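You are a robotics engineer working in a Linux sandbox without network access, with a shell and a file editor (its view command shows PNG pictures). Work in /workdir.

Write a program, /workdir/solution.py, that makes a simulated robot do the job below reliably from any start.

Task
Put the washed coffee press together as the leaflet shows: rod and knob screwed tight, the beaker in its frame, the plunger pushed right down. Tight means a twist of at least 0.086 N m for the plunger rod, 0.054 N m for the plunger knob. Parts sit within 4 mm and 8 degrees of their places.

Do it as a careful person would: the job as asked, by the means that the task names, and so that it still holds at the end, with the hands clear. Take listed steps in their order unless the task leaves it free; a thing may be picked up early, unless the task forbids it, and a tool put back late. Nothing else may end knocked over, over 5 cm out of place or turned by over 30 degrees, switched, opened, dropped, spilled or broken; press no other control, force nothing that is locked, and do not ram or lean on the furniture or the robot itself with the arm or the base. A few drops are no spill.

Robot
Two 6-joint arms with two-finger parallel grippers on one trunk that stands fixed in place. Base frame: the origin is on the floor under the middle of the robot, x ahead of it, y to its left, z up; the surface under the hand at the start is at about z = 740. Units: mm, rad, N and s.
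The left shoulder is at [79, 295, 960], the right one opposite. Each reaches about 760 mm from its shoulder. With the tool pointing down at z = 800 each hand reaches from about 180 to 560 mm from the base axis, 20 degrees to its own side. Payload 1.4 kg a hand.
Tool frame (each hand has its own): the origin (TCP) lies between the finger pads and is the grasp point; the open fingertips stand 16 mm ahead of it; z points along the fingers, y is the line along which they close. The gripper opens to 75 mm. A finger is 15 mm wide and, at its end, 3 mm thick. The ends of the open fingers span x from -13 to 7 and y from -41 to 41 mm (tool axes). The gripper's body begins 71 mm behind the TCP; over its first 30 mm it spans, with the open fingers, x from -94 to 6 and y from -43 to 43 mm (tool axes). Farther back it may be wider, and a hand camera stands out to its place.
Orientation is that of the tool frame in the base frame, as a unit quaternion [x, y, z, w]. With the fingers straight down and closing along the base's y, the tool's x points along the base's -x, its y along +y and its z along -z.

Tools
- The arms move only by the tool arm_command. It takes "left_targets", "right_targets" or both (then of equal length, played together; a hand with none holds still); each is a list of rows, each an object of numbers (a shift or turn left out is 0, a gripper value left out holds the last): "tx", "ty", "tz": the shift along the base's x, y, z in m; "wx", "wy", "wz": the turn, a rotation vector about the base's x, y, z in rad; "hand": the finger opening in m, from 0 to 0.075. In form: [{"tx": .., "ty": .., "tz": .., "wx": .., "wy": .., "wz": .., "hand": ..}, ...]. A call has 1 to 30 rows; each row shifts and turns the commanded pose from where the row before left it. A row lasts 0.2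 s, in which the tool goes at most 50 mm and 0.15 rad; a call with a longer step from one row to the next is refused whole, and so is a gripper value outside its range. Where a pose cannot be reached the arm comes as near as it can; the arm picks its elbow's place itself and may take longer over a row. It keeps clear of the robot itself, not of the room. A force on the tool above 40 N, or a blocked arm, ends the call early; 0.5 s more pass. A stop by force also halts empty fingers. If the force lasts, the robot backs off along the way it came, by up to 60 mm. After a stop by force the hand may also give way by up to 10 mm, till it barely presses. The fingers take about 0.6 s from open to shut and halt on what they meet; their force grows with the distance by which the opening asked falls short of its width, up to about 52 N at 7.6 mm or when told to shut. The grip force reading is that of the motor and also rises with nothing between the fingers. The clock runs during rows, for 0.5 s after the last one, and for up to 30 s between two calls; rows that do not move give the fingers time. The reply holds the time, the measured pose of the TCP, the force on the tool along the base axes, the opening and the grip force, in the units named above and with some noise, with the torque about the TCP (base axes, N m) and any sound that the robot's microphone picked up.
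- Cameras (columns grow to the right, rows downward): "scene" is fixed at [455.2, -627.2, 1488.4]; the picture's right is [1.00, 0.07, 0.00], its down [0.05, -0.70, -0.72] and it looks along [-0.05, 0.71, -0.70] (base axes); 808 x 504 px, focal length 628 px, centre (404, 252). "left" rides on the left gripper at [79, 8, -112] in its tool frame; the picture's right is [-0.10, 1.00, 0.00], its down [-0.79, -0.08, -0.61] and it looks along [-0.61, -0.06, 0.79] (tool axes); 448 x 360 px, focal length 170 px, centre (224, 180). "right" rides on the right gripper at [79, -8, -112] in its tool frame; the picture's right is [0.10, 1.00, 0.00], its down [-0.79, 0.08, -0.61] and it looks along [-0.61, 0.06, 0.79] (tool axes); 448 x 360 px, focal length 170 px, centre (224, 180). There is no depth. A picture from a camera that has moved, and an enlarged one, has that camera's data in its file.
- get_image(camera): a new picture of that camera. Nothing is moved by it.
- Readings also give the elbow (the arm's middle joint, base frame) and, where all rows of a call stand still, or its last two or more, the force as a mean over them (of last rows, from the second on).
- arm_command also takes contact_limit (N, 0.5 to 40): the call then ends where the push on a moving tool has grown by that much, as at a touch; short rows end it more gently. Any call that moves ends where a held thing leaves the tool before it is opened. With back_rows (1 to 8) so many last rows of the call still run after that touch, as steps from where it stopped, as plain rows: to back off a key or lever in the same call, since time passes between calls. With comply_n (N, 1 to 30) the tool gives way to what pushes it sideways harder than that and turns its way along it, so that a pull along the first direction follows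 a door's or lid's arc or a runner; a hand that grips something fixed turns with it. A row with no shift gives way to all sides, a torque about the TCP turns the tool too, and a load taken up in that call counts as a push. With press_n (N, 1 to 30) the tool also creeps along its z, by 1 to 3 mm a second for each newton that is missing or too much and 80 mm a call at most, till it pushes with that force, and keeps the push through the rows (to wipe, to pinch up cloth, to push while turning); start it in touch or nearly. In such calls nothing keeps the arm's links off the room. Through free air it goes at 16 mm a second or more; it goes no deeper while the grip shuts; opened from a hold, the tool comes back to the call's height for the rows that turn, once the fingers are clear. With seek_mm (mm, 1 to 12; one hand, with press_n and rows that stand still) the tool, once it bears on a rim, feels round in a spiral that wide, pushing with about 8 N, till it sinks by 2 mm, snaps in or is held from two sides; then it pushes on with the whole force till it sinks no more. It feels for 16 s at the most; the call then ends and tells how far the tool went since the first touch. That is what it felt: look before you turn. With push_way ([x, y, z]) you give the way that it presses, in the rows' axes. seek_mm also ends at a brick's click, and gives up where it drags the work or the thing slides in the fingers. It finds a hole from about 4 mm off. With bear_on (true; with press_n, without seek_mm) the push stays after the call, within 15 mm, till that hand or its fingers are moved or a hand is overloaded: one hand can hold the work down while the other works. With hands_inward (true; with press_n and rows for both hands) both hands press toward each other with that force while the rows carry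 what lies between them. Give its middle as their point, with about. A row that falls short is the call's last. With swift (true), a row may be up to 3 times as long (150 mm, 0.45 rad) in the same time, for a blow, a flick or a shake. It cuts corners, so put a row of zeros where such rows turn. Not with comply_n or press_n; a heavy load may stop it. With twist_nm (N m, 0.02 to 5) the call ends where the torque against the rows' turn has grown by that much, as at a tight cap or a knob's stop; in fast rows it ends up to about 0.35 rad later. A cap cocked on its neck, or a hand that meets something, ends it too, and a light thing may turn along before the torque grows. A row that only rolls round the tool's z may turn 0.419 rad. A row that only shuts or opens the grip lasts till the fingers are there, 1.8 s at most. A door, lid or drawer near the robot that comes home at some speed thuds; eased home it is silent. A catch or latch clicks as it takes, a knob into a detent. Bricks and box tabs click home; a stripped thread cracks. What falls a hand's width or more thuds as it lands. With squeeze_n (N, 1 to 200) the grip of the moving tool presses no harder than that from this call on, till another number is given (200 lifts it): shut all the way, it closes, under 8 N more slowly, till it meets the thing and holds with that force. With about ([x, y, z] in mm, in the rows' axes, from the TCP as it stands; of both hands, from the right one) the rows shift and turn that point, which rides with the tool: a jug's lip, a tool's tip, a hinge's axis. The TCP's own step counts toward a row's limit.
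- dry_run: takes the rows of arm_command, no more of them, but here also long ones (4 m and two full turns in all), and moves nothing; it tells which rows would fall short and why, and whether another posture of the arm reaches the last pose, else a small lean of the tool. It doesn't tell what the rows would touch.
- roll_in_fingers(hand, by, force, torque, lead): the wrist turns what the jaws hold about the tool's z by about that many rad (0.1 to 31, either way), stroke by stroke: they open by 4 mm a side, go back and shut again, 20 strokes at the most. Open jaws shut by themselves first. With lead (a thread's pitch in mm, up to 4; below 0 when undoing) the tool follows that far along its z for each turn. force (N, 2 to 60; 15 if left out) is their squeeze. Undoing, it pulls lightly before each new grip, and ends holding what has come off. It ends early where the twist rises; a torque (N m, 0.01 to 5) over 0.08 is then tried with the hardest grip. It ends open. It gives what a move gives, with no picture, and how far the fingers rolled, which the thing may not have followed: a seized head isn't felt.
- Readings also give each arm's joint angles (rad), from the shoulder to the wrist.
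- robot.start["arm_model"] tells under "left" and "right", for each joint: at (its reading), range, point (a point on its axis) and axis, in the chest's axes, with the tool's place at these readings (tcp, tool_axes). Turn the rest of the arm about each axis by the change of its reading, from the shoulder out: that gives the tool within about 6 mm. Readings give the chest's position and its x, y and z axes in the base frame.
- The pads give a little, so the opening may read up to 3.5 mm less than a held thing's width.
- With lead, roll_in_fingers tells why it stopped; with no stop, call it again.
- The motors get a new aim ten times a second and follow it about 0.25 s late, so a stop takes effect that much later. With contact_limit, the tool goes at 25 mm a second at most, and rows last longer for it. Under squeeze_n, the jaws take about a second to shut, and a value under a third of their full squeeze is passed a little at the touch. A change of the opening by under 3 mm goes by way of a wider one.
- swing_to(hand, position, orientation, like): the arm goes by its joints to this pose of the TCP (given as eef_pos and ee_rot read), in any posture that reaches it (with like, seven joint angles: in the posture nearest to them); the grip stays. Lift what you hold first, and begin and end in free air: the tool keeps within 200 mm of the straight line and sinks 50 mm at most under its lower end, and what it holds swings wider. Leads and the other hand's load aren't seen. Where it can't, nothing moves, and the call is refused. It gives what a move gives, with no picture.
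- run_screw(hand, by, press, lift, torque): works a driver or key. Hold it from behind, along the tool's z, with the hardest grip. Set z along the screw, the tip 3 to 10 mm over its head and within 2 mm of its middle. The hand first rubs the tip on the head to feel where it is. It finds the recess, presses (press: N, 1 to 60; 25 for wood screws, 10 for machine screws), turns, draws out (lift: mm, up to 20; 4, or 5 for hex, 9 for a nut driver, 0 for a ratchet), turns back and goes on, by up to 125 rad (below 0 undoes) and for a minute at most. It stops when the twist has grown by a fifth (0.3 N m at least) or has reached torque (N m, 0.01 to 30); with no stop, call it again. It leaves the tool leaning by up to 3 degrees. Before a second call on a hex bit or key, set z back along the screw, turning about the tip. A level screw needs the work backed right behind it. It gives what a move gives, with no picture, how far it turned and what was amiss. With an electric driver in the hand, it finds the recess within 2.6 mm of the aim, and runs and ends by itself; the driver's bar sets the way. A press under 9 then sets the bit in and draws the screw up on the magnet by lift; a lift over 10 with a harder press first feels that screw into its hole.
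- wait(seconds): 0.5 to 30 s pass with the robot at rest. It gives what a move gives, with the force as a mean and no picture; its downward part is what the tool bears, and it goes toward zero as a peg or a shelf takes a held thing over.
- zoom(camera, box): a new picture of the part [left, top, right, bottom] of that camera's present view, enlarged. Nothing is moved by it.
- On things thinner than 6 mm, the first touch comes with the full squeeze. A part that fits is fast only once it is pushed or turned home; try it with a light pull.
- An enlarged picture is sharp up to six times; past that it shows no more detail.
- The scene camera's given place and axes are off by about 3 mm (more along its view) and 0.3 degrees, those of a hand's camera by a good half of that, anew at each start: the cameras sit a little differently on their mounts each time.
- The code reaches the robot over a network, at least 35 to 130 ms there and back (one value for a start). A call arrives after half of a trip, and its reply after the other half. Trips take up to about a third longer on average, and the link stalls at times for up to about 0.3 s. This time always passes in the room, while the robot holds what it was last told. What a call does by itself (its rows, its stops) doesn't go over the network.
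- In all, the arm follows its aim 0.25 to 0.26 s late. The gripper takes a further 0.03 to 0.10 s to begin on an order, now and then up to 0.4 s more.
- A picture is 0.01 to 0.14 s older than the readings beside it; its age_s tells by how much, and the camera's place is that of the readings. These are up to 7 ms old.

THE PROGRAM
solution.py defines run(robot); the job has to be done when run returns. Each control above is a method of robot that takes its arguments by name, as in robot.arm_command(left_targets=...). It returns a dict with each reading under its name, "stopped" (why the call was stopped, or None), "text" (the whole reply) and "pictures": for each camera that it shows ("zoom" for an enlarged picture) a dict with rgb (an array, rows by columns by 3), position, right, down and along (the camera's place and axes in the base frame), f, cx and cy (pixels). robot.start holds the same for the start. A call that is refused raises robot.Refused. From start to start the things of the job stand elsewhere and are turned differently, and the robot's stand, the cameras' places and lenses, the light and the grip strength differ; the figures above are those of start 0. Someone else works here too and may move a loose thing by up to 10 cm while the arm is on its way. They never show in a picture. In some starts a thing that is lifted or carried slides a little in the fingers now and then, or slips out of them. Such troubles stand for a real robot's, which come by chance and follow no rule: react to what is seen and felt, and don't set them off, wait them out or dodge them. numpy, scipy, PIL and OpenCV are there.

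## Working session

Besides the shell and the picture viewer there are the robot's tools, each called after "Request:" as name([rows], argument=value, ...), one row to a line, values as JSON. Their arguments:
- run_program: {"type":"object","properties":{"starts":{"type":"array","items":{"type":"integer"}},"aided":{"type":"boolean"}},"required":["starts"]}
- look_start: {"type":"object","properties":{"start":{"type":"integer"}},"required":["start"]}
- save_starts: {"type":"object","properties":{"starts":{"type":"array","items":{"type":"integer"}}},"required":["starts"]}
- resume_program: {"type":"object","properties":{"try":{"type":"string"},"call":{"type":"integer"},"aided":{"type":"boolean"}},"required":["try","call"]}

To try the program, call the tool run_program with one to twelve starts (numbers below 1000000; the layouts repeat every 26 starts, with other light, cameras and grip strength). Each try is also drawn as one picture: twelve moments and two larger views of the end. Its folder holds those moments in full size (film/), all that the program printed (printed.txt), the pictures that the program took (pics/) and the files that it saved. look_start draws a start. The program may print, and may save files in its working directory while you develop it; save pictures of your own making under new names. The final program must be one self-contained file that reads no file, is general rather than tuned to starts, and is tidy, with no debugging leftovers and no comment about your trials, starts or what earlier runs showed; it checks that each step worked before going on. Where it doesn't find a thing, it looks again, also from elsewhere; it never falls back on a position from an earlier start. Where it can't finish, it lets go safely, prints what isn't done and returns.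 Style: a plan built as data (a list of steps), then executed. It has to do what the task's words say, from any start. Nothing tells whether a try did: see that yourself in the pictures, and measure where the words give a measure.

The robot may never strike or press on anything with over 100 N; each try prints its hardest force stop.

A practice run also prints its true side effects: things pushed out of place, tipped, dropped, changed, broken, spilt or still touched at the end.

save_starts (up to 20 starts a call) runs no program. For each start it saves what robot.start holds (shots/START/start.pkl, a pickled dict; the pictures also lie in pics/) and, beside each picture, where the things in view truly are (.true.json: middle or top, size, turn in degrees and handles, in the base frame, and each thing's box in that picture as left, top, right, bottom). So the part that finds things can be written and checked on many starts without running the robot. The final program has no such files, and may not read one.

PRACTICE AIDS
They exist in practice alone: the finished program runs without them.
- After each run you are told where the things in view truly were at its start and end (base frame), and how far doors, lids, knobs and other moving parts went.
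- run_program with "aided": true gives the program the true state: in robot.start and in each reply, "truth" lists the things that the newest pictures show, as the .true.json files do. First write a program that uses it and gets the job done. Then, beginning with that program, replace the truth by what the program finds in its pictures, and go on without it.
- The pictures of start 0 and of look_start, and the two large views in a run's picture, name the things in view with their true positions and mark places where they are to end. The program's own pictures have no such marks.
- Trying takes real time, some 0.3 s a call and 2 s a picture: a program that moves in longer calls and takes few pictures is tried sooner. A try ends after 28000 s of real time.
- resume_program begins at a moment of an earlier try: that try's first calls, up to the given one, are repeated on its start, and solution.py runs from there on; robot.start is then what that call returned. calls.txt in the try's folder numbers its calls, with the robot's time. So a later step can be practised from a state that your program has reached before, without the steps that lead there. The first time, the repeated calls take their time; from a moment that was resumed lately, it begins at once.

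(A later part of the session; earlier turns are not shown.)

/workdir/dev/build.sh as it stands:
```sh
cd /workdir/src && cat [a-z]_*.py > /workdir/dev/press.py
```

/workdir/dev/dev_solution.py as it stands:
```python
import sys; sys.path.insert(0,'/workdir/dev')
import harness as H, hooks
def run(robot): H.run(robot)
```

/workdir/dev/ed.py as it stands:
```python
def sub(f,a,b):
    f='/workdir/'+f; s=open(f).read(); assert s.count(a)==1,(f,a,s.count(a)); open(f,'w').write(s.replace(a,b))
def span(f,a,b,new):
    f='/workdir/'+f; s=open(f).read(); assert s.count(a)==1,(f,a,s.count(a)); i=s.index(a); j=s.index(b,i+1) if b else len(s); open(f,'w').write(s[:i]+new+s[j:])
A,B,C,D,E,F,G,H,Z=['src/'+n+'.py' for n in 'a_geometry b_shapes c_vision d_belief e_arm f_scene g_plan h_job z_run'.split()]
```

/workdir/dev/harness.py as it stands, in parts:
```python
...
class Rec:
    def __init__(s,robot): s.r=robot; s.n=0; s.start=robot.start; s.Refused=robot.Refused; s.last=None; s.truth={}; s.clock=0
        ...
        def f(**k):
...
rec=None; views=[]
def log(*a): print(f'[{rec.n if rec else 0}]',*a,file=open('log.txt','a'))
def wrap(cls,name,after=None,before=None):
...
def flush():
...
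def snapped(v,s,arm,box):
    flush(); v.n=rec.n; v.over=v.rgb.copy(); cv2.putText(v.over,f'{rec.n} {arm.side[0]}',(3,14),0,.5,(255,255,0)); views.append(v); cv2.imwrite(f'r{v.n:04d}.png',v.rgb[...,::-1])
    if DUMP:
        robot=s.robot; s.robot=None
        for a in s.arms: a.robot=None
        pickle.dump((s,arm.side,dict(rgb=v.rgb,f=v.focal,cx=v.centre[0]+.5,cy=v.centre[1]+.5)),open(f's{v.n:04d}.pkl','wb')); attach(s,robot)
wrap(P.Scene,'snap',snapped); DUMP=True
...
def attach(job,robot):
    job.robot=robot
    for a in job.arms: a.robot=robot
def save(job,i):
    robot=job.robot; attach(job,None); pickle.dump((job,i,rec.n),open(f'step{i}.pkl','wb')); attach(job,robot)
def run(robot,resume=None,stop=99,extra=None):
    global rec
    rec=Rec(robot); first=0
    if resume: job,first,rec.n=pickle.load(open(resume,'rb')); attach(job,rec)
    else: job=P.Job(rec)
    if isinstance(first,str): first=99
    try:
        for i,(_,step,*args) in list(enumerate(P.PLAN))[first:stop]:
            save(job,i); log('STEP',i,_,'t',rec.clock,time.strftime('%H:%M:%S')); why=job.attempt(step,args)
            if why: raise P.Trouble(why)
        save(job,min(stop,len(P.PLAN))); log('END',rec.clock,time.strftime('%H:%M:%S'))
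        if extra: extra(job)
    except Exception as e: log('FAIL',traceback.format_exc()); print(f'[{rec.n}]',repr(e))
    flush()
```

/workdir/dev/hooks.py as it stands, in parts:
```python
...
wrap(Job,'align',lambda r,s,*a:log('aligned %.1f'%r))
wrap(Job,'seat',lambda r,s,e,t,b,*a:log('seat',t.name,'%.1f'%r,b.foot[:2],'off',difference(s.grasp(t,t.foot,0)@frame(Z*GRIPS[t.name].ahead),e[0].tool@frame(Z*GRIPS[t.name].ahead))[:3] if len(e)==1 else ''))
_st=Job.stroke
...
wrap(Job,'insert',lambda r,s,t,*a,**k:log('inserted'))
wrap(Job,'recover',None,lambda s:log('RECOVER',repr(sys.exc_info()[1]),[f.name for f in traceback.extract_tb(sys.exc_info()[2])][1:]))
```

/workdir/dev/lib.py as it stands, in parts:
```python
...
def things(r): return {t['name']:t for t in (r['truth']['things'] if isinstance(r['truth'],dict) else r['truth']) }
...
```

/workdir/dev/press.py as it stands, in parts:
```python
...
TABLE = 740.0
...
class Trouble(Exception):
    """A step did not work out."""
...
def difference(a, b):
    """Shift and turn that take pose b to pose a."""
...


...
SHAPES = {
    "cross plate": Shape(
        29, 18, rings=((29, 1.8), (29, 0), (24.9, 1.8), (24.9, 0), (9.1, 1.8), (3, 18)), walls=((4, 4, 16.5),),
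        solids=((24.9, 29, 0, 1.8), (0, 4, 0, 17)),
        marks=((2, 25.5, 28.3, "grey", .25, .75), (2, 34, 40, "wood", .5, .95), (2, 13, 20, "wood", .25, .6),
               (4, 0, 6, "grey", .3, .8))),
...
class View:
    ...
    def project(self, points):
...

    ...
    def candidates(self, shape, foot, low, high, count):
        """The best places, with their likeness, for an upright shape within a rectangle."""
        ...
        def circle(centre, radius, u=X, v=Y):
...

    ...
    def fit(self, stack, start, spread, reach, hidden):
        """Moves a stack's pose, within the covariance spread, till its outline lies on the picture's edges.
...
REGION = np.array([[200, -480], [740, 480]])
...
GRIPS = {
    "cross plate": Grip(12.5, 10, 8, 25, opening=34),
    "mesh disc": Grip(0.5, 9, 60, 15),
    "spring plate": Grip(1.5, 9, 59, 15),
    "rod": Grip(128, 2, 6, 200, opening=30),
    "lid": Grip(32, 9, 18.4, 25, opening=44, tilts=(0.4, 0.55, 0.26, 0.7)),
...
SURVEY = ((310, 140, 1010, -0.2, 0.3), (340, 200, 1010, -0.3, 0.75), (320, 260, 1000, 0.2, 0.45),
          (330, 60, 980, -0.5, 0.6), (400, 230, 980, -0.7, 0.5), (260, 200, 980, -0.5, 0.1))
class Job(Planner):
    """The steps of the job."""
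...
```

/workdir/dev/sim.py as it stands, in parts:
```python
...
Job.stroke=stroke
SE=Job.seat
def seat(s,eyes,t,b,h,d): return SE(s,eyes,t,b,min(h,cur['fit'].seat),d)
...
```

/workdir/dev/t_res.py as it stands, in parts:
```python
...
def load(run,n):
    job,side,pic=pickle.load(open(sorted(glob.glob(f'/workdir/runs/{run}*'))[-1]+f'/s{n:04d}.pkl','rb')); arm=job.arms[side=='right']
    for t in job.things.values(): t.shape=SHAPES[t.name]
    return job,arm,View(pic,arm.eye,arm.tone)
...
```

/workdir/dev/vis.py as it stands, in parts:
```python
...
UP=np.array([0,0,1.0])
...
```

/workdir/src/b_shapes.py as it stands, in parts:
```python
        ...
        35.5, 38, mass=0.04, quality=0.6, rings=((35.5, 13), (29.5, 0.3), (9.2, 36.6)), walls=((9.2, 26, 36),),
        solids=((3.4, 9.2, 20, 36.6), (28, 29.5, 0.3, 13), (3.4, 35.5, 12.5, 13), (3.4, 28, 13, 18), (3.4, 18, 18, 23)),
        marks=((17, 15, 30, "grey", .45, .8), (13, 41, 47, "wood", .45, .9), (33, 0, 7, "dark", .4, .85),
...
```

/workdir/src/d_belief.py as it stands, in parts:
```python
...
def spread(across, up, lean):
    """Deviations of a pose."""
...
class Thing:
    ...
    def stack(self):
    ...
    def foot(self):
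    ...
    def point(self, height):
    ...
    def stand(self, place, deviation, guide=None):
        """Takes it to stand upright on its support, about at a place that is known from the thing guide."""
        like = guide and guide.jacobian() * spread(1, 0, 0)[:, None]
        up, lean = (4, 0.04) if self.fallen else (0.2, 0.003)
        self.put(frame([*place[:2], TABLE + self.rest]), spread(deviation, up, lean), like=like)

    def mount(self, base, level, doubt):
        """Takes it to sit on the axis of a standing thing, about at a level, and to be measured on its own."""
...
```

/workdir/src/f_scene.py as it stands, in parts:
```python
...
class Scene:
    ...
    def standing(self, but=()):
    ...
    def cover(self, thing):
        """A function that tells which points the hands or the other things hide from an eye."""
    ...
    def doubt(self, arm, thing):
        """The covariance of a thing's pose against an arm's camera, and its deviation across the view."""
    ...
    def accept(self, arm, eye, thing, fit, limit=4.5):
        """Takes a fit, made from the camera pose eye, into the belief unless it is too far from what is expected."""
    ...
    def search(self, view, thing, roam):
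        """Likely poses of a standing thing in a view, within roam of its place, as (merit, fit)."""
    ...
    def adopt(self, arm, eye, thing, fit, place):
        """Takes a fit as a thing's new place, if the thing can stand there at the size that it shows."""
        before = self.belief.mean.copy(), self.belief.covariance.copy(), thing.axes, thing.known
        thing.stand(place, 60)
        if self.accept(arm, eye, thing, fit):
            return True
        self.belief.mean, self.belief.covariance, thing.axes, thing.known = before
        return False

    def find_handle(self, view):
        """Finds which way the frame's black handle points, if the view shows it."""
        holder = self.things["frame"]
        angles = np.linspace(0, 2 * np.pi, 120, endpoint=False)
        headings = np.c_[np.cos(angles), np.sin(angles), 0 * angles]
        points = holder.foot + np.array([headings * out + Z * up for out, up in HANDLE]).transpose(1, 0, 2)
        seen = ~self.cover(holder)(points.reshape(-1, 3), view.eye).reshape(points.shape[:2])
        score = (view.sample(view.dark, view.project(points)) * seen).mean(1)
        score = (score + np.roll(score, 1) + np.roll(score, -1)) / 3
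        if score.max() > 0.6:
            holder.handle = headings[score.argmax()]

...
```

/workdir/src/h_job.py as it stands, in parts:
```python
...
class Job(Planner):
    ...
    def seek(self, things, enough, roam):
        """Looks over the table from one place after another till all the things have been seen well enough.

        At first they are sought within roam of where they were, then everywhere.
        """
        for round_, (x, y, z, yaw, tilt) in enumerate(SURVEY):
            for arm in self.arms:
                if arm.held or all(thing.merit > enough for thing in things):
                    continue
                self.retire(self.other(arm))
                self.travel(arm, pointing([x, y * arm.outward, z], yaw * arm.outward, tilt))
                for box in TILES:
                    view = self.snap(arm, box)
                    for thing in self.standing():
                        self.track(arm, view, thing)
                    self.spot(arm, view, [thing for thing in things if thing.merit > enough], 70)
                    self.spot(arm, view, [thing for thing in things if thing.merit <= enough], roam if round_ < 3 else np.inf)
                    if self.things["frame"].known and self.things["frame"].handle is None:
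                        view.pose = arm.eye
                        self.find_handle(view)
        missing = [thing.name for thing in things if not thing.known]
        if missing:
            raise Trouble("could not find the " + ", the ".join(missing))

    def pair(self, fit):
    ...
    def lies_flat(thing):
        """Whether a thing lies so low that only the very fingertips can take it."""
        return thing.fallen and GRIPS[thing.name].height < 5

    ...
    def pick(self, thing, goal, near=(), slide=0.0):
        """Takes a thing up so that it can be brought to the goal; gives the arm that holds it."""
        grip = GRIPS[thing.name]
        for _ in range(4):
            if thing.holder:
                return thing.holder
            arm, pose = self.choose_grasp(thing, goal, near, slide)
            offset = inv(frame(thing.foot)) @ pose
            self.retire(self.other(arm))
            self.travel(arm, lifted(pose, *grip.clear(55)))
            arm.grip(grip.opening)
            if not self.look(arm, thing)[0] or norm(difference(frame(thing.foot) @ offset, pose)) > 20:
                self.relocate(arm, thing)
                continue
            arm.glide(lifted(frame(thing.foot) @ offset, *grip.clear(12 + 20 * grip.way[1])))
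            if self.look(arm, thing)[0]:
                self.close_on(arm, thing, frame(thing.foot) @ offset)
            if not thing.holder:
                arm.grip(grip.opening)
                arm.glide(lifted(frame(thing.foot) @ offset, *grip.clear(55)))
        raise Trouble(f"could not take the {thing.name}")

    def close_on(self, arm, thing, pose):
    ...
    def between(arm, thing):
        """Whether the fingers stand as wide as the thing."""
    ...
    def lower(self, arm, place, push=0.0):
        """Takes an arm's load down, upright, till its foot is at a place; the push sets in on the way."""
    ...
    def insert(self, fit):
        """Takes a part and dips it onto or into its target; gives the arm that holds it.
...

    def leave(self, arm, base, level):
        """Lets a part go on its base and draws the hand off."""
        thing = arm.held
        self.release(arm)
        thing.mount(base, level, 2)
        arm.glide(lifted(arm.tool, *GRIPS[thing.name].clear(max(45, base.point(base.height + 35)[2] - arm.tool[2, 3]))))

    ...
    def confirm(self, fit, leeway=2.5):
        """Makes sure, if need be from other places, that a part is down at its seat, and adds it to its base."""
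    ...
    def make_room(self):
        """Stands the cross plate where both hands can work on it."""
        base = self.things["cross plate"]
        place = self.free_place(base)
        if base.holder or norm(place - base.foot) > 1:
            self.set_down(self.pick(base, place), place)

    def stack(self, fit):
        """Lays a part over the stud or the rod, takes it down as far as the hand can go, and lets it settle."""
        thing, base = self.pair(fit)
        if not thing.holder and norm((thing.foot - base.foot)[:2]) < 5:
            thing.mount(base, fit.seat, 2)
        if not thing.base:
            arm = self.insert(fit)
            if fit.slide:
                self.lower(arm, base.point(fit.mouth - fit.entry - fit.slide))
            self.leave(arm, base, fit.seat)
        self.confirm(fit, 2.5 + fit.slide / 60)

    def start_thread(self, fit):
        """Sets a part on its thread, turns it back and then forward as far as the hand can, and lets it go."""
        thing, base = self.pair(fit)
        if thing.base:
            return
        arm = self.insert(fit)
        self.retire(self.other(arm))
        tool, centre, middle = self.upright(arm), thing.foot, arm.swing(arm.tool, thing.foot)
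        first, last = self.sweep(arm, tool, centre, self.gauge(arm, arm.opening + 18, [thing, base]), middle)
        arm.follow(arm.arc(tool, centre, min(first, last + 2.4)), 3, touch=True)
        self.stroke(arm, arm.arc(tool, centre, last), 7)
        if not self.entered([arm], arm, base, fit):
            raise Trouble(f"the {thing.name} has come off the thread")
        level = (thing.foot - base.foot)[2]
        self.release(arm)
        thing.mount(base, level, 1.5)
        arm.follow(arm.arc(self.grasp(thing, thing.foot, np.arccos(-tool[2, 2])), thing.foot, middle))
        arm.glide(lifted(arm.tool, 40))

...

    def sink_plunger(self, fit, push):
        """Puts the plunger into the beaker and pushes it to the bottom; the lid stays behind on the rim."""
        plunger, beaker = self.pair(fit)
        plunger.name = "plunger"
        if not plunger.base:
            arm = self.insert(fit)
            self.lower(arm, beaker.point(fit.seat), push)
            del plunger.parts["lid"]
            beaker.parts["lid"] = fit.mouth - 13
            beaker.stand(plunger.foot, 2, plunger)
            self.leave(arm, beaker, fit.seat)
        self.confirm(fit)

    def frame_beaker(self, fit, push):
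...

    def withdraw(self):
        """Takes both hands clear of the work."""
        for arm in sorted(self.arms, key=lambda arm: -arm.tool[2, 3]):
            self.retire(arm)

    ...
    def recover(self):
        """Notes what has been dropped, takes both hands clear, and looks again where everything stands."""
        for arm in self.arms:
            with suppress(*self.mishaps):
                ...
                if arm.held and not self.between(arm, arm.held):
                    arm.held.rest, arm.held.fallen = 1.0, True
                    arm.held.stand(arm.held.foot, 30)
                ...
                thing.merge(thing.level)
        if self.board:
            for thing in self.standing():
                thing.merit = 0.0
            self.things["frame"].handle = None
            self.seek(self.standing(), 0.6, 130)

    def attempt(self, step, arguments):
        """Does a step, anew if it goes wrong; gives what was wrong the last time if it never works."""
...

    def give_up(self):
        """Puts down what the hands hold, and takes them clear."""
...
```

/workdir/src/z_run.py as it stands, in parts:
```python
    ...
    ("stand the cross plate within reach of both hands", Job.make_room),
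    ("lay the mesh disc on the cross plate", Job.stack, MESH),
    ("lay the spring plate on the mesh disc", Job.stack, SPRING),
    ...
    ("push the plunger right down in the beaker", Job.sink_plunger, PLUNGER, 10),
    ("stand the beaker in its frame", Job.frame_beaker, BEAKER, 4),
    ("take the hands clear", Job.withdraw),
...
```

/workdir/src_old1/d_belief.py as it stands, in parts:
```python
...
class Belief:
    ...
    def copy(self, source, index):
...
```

```bash
cd /workdir/dev; python3 - <<'E'
from ed import *
sub(D,'up, lean = (4, 0.04) if self.fallen else (0.2, 0.003)','up, lean = (3 + self.rest, 0.04) if self.fallen else (0.2, 0.003)')
sub(H,'return thing.fallen and GRIPS[thing.name].height < 5','return GRIPS[thing.name].height < 5 and thing.foot[2] < TABLE + 13')
sub(H,'arm.held.rest, arm.held.fallen = 1.0, True','arm.held.rest, arm.held.fallen = arm.held.shape.rest / 3, True')
sub(H,'if base.holder or norm(place - base.foot) > 1:','if base.holder or base.fallen or norm(place - base.foot) > 1:')
sub(F,'''        if self.accept(arm, eye, thing, fit):
            return True
''','''        if self.accept(arm, eye, thing, fit):
            thing.handle = None
            return True
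''')
sub(H,'''        for round_, (x, y, z, yaw, tilt) in enumerate(SURVEY):
            for arm in self.arms:
                if arm.held or all(thing.merit > enough for thing in things):''','''        holder = self.things["frame"]
        for round_, (x, y, z, yaw, tilt) in enumerate(SURVEY):
            for arm in self.arms:
                if arm.held or all(thing.merit > enough for thing in things) and holder.handle is not None:''')
sub(H,'if self.things["frame"].known and self.things["frame"].handle is None:','if holder.known and holder.handle is None:')
sub(H,'''            if thing.holder:
                return thing.holder
            arm, pose = self.choose_grasp''','''            if thing.holder:
                break
            arm, pose = self.choose_grasp''')
sub(H,'''        raise Trouble(f"could not take the {thing.name}")
''','''        if not thing.holder:
            raise Trouble(f"could not take the {thing.name}")
        return thing.holder
''')
sub(H,'''    def leave(self, arm''','''    def slide(self, arm, base, fit, push):
        """Takes a load that has entered its base on down, harder if it sticks; the base centres itself on it."""
        thing, end = arm.held, fit.mouth - fit.entry - fit.slide
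        for force in (push, 1.5 * push + 3, 2 * push + 4):
            with suppress(Trouble):
                self.lower(arm, base.point(end), force)
            base.stand(thing.foot, 2, thing)
            if (thing.foot - base.foot)[2] < end + 3 + 5 * (push == 0) or not self.between(arm, thing):
                break

    def leave(self, arm''')
span(H,'''    def stack(self, fit):''','''    def start_thread''','''    def stack(self, fit, push=0.0):
        """Puts a part onto or into another, takes it down as far as the hand can go, and lets it settle."""
        thing, base = self.pair(fit)
        if not thing.holder and norm((thing.foot - base.foot)[:2]) < 5:
            thing.mount(base, fit.seat, 2)
        if not thing.base:
            arm = self.insert(fit)
            if fit.slide:
                self.slide(arm, base, fit, push)
            self.leave(arm, base, fit.seat)
        self.confirm(fit)

''')
span(H,'''    def sink_plunger''','''    def withdraw''','''    def sink_plunger(self, fit, push):
        """Puts the plunger into the beaker and pushes it to the bottom; the lid stays behind on the rim."""
        plunger, beaker = self.pair(fit)
        plunger.name = "plunger"
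        if not plunger.base:
            arm = self.insert(fit)
            self.slide(arm, beaker, fit, push)
            del plunger.parts["lid"]
            beaker.parts["lid"] = fit.mouth - 13
            self.leave(arm, beaker, fit.seat)
        self.confirm(fit)

''')
sub(Z,'Job.frame_beaker','Job.stack')
span(H,'''        if self.board:
            for thing in self.standing():''','''    def attempt''','''        if self.board:
            loose = [thing for thing in self.things.values() if not thing.holder and not thing.base]
            for thing in loose:
                thing.merit = 0.0
            self.seek(loose, 0.6, 130)

''')
s=open('hooks.py').read()
i=s.index("wrap(Job,'seat'"); j=s.index('\n',i)
s=s[:i]+"""wrap(Job,'measure',lambda r,s,e,t,*a:log('level',t.name,r,'%.1f'%t.level,t.base.foot[:2]))
wrap(Job,'slide',lambda r,s,a,b,*k:log('slid to %.1f'%(a.held.foot-b.foot)[2],a.support))"""+s[j:]
s=s.replace("lambda s:log('RECOVER',repr(sys.exc_info()[1]),[f.name for f in traceback.extract_tb(sys.exc_info()[2])][1:]))","lambda s:log('RECOVER',last))")
s=s.replace("wrap(Job,'recover'","""last=[]
def tinit(s,*a): Exception.__init__(s,*a); last[:]=[a[0],[f.name for f in traceback.extract_stack()[-12:-1] if f.name not in('g','run','attempt')]]; log('TROUBLE',*last)
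Trouble.__init__=tinit
wrap(Job,'recover'""").replace("log('RECOVER',last)","log('RECOVER')")
open('hooks.py','w').write(s)
s=open('sim.py').read()
i=s.index("SE=Job.seat"); j=s.index("CG=")
s=s[:i]+"""SE=Job.measure
def measure(s,eyes,t,d): t.level=min(t.level,cur['fit'].seat); return SE(s,eyes,t,d)
Job.measure=measure
"""+s[j:]
open('sim.py','w').write(s)
s=open('harness.py').read()
s=s.replace("if why: raise P.Trouble(why)","if why: log('GIVE UP',why); print(f'[{rec.n}] step {i}',why); job.give_up(); flush(); return")
s=s.replace("    for a in job.arms: a.robot=robot\n","    for a in job.arms: a.robot=robot\n    job.mishaps=(P.Trouble,robot.Refused,np.linalg.LinAlgError) if robot else None\n")
s=s.replace("        for a in s.arms: a.robot=None\n","        attach(s,None)\n")
open('harness.py','w').write(s)
E
sh build.sh; cat mock.py; cd ..; python3 dev/sim.py '[0]'
```

```text
"""Plans offline from true layouts, with an ideal robot."""
import pickle,glob,json,sys
import press as P; from press import *
from vis import true_base
SHORT={'cross plate':'cross','mesh disc':'mesh','spring plate':'spring'}
def layout(s):
    th={}
    for f in glob.glob(f'/workdir/shots/{s}/**/*.true.json',recursive=True):
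        d=json.load(open(f)); th.update({t['name']:t for t in (d['things'] if isinstance(d,dict) else d)})
    return th
class Fake:
    class Refused(Exception): pass
def make(s):
    r=Fake(); r.start=pickle.load(open(f'/workdir/shots/{s}/start.pkl','rb')); job=Job(r); th=layout(s)
    for n,t in job.things.items():
        t.put(frame([*true_base(th,SHORT.get(n,n))[:2],TABLE+t.shape.rest]),spread(.3,.1,.003)); t.merit=2
    a=np.radians(th['press frame']['yaw']); job.things['frame'].handle=np.array([np.cos(a),np.sin(a),0])
    job.seek=lambda *a:None; job.survey()
    for arm in job.arms: arm.note(arm.home)
    return job
0/0 14s cr:l0.26 [462, 413] me:r0.26 sp:r0.40 ro:l0.26 sw3.0 li:r0.55 kn:r0.26 sw3.0 pl:r1.25 be:r1.27
1/0 15s [381, 389] me:l0.26 sp:l0.40 ro:l0.55 sw3.0 li:r0.55 kn:r0.26 sw3.0 pl:r0.55 be:r1.15
2/0 17s cr:r0.26 [479, 300] me:r0.26 sp:r0.40 ro:l0.55 sw3.0 li:r0.55 kn:r0.26 sw3.0 pl:r0.55 be:r1.15
3/0 14s [415, 425] me:l0.26 sp:l0.55 ro:l0.55 sw3.0 li:l0.55 kn:r0.26 sw3.0 pl:r0.70 be:r1.15
4/0 14s [443, 415] me:l0.26 sp:l0.55 ro:l0.26 sw3.0 li:r0.55 kn:r0.26 sw3.0 pl:r0.55 be:r1.15
5/0 16s cr:r0.26 [433, 326] me:l0.26 sp:l0.40 ro:l0.40 sw3.0 li:r0.55 kn:r0.26 sw3.0 pl:r0.55 be:l1.27
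6/0 17s cr:r0.26 [445, 355] me:r0.26 sp:l0.40 ro:l0.40 sw3.0 li:r0.55 kn:r0.26 sw3.0 pl:r0.55 be:l1.27
7/0 16s cr:l0.55 [368, 466] me:l0.26 sp:l0.55 ro:l0.40 sw3.0 li:r0.55 kn:l0.26 sw3.0 pl:r0.55 be:r1.15
8/0 15s cr:l0.26 [469, 464] me:l0.26 sp:l0.40 ro:l0.55 sw3.0 li:l0.70 kn:l0.55 sw3.0 pl:r0.55 be:r1.15
9/0 22s cr:r0.26 [497, 297] me:r0.26 sp:r0.40 ro:l0.55 sw3.0 li:l0.55 kn:r0.26 sw3.0 pl:r0.55 be:l1.15
10/0 16s cr:l0.26 [440, 445] me:l0.26 sp:l0.40 ro:l0.70 sw3.0 li:r0.55 kn:r0.26 sw3.0 pl:r0.70 be:l1.15
11/0 16s cr:r0.26 [372, 437] me:l0.26 sp:l0.40 ro:l0.26 sw3.0 li:r0.55 kn:r0.26 sw3.0 pl:r0.55 be:l1.15
12/0 15s cr:l0.26 [438, 360] me:l0.26 sp:l0.40 ro:l0.40 sw3.0 li:l0.55 kn:l0.26 sw3.0 pl:r0.90 be:r1.15
13 of 13
```

```bash
cd /workdir; cat > tmp/q3.py <<'E'
import sys; sys.path.insert(0,'/workdir/dev')
from t_res import *
import glob,os
ims=[]
ns=[582,583,588,589,592,593,597,598,602,603,607,608]
for n in ns:
    try: job,arm,v=load('031_start9',n)
    except Exception as e: continue
    for t in job.things.values(): t.fallen=False; t.base=None
    b=job.things['beaker']; job.things['cross plate'].known=False
    b.parts={'beaker':0,'lid':105.5,'cross plate':3,'mesh disc':5.1,'spring plate':6.2,'rod':10,'knob':151}
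    cov,ac=job.doubt(arm,b); f=v.fit(b.stack,b.pose,4*cov+np.diag(spread(.5,.5,.005)**2),3,job.cover(b))
    b.known=False
    print(n,arm.side,f and (round(f.quality,2),len(f.points),difference(f.pose,b.pose)[:3]),[(round(m,2),round(g.quality,2),g.pose[:3,3]-b.foot) for m,g in job.search(v,b,130)],[(round(l,2),p-b.foot) for l,p in v.candidates(SHAPES['lid'],845.5,*REGION,2)])
    im=v.rgb.copy()
    if f:
        for u,w in zip(v.project(f.points),f.weights): cv2.circle(im,tuple(np.round(u).astype(int).tolist()),1,(0,255,0) if w>.4 else (255,0,0),-1)
    ims.append(im[...,::-1])
ims+=[0*ims[0]]*(-len(ims)%4)
cv2.imwrite('tmp/a.png',np.vstack([np.hstack(ims[i:i+4]) for i in range(0,len(ims),4)]))
E
python3 tmp/q3.py
```

```text
Traceback (most recent call last):
  File "/workdir/tmp/q3.py", line 19, in <module>
    ims+=[0*ims[0]]*(-len(ims)%4)
            ~~~^^^
IndexError: list index out of range
```

View /workdir/tmp/a.png

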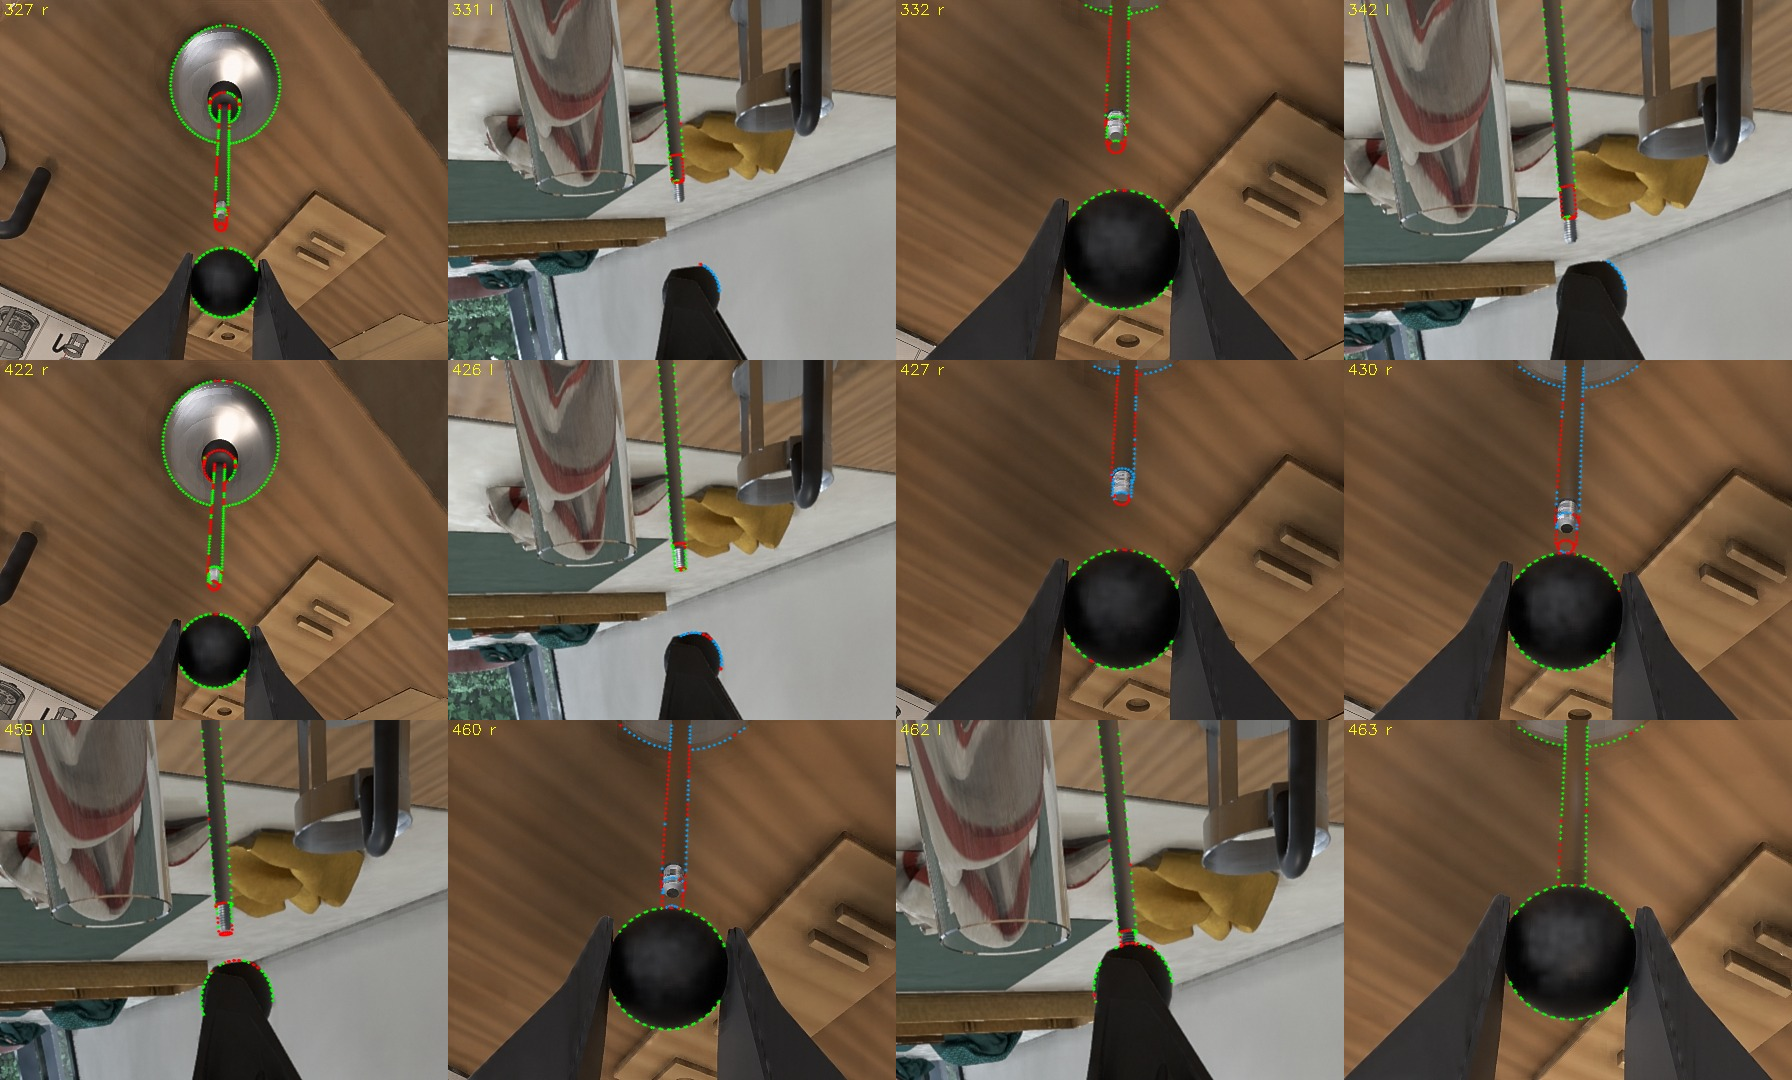

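```bash
cd /workdir; sed -i 's/for t in job.things.values(): t.shape=SHAPES\[t.name\]/for n,t in job.things.items(): t.shape=SHAPES[n]/' dev/t_res.py; rm tmp/a.png; python3 tmp/q3.py
```

```text
582 left (np.float64(0.14), 152, array([-4.94, -2.04, -0.72])) [] []
583 right (np.float64(0.32), 159, array([-1.07, -1.11, -3.29])) [] []
588 left (np.float64(0.47), 291, array([ 1.97, -3.22,  3.78])) [] []
589 left (np.float64(0.47), 288, array([ 1.06, -0.88,  4.45])) [] []
592 left (np.float64(0.35), 164, array([ 0.74, -0.56,  0.05])) [] [(0.71, array([ 95.58, 148.95, 105.49]))]
593 left None [] [(0.58, array([239.58, 478.93, 105.49])), (0.45, array([220.08, 474.43, 105.49]))]
597 right (np.float64(0.37), 367, array([ 1.39, -1.44,  1.26])) [] [(0.92, array([  8.58,  -4.07, 105.49])), (0.49, array([106.08,  58.93, 105.49]))]
598 right None [] [(0.56, array([169.05, 253.94, 105.49]))]
602 left None [] [(0.45, array([ 74.55, 205.94, 105.49]))]
603 left None [] []
607 right None [] []
608 right None [] []
```

```bash
cd /workdir; python3 -c "
from PIL import Image
im=Image.open('tmp/a.png').crop((0,0,1792,720)); im.save('tmp/a.png')"
```

```text
(no output)
```

View /workdir/tmp/a.png

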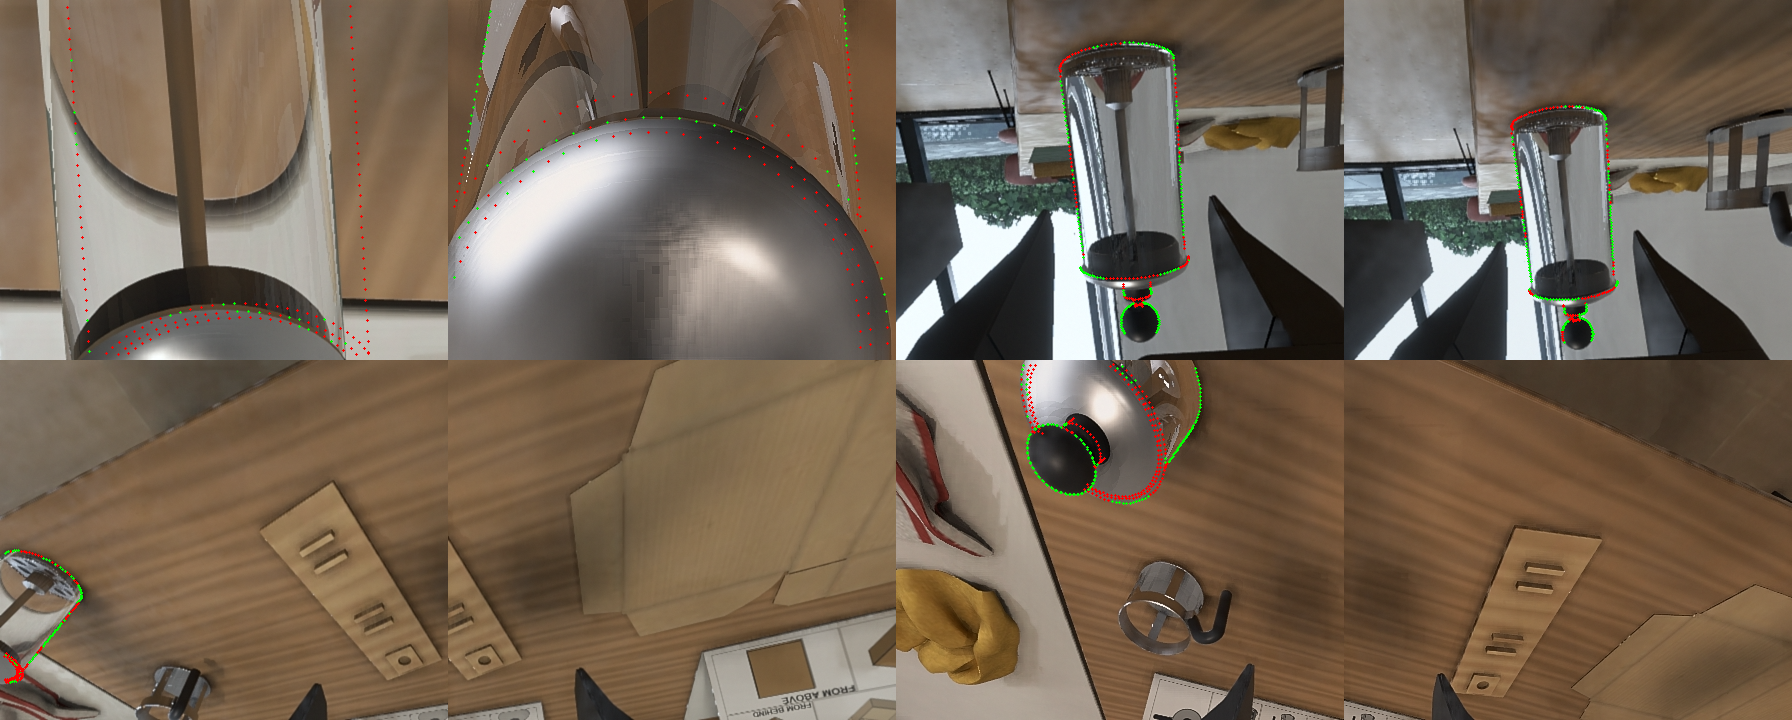

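```bash
cd /workdir/dev; python3 - <<'E'
from ed import *
sub(B,'''(3.4, 35.5, 12.5, 13), (3.4, 28, 13, 18), (3.4, 18, 18, 23)),''','''(3.4, 35.5, 12.5, 13), (3.4, 33.6, 11.8, 13.6),
                (3.4, 28, 13, 18), (3.4, 18, 18, 23)),''')
sub(H,'beaker.parts["lid"] = fit.mouth - 13','beaker.parts["lid"] = fit.mouth - 12.5')
E
sh build.sh; cd ..; sed -i "s/'lid':105.5/'lid':106/; s/^ns=.*/ns=[588,589,597,657,658,726]/; s/4\*cov+np.diag(spread(.5,.5,.005)\*\*2)/np.diag(spread(8,8,.05)**2)/" tmp/q3.py; sed -i 's/^    im=v.rgb.copy()/    im=cv2.resize(v.rgb,None,fx=2,fy=2,interpolation=cv2.INTER_CUBIC)/; s/np.round(u)/np.round(u*2+.5)/; s/ims\[i:i+4\]/ims[i:i+2]/; s/len(ims),4)/len(ims),2)/; s/len(ims)%4/len(ims)%2/; s/^ns=.*/ns=[588,597]/' tmp/q3.py; python3 tmp/q3.py
```

```text
588 left (np.float64(0.47), 291, array([ 2.41, -4.27,  3.61])) [] []
597 right (np.float64(0.53), 245, array([ 1.6 , -1.54,  0.6 ])) [(np.float64(0.78), np.float64(0.53), array([ 1.59, -1.53,  0.62])), (np.float64(0.34), np.float64(0.44), array([ 0.65, -0.99,  3.48]))] [(0.92, array([  8.58,  -4.07, 105.49])), (0.49, array([106.08,  58.93, 105.49]))]
```

View /workdir/tmp/a.png

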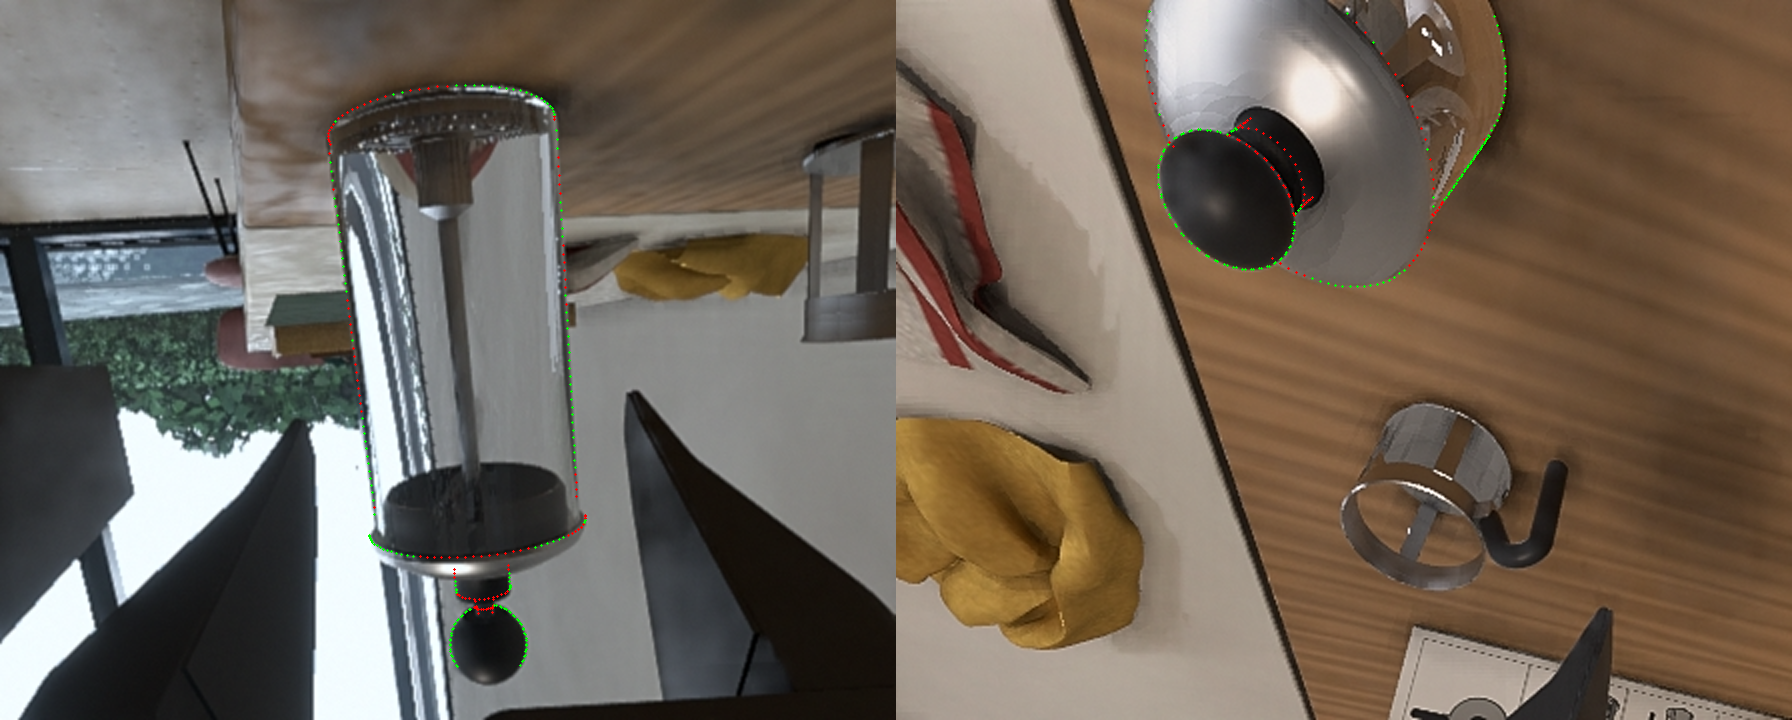

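```bash
cd /workdir; cp dev/dev_solution.py solution.py
```

```text
(no output)
```

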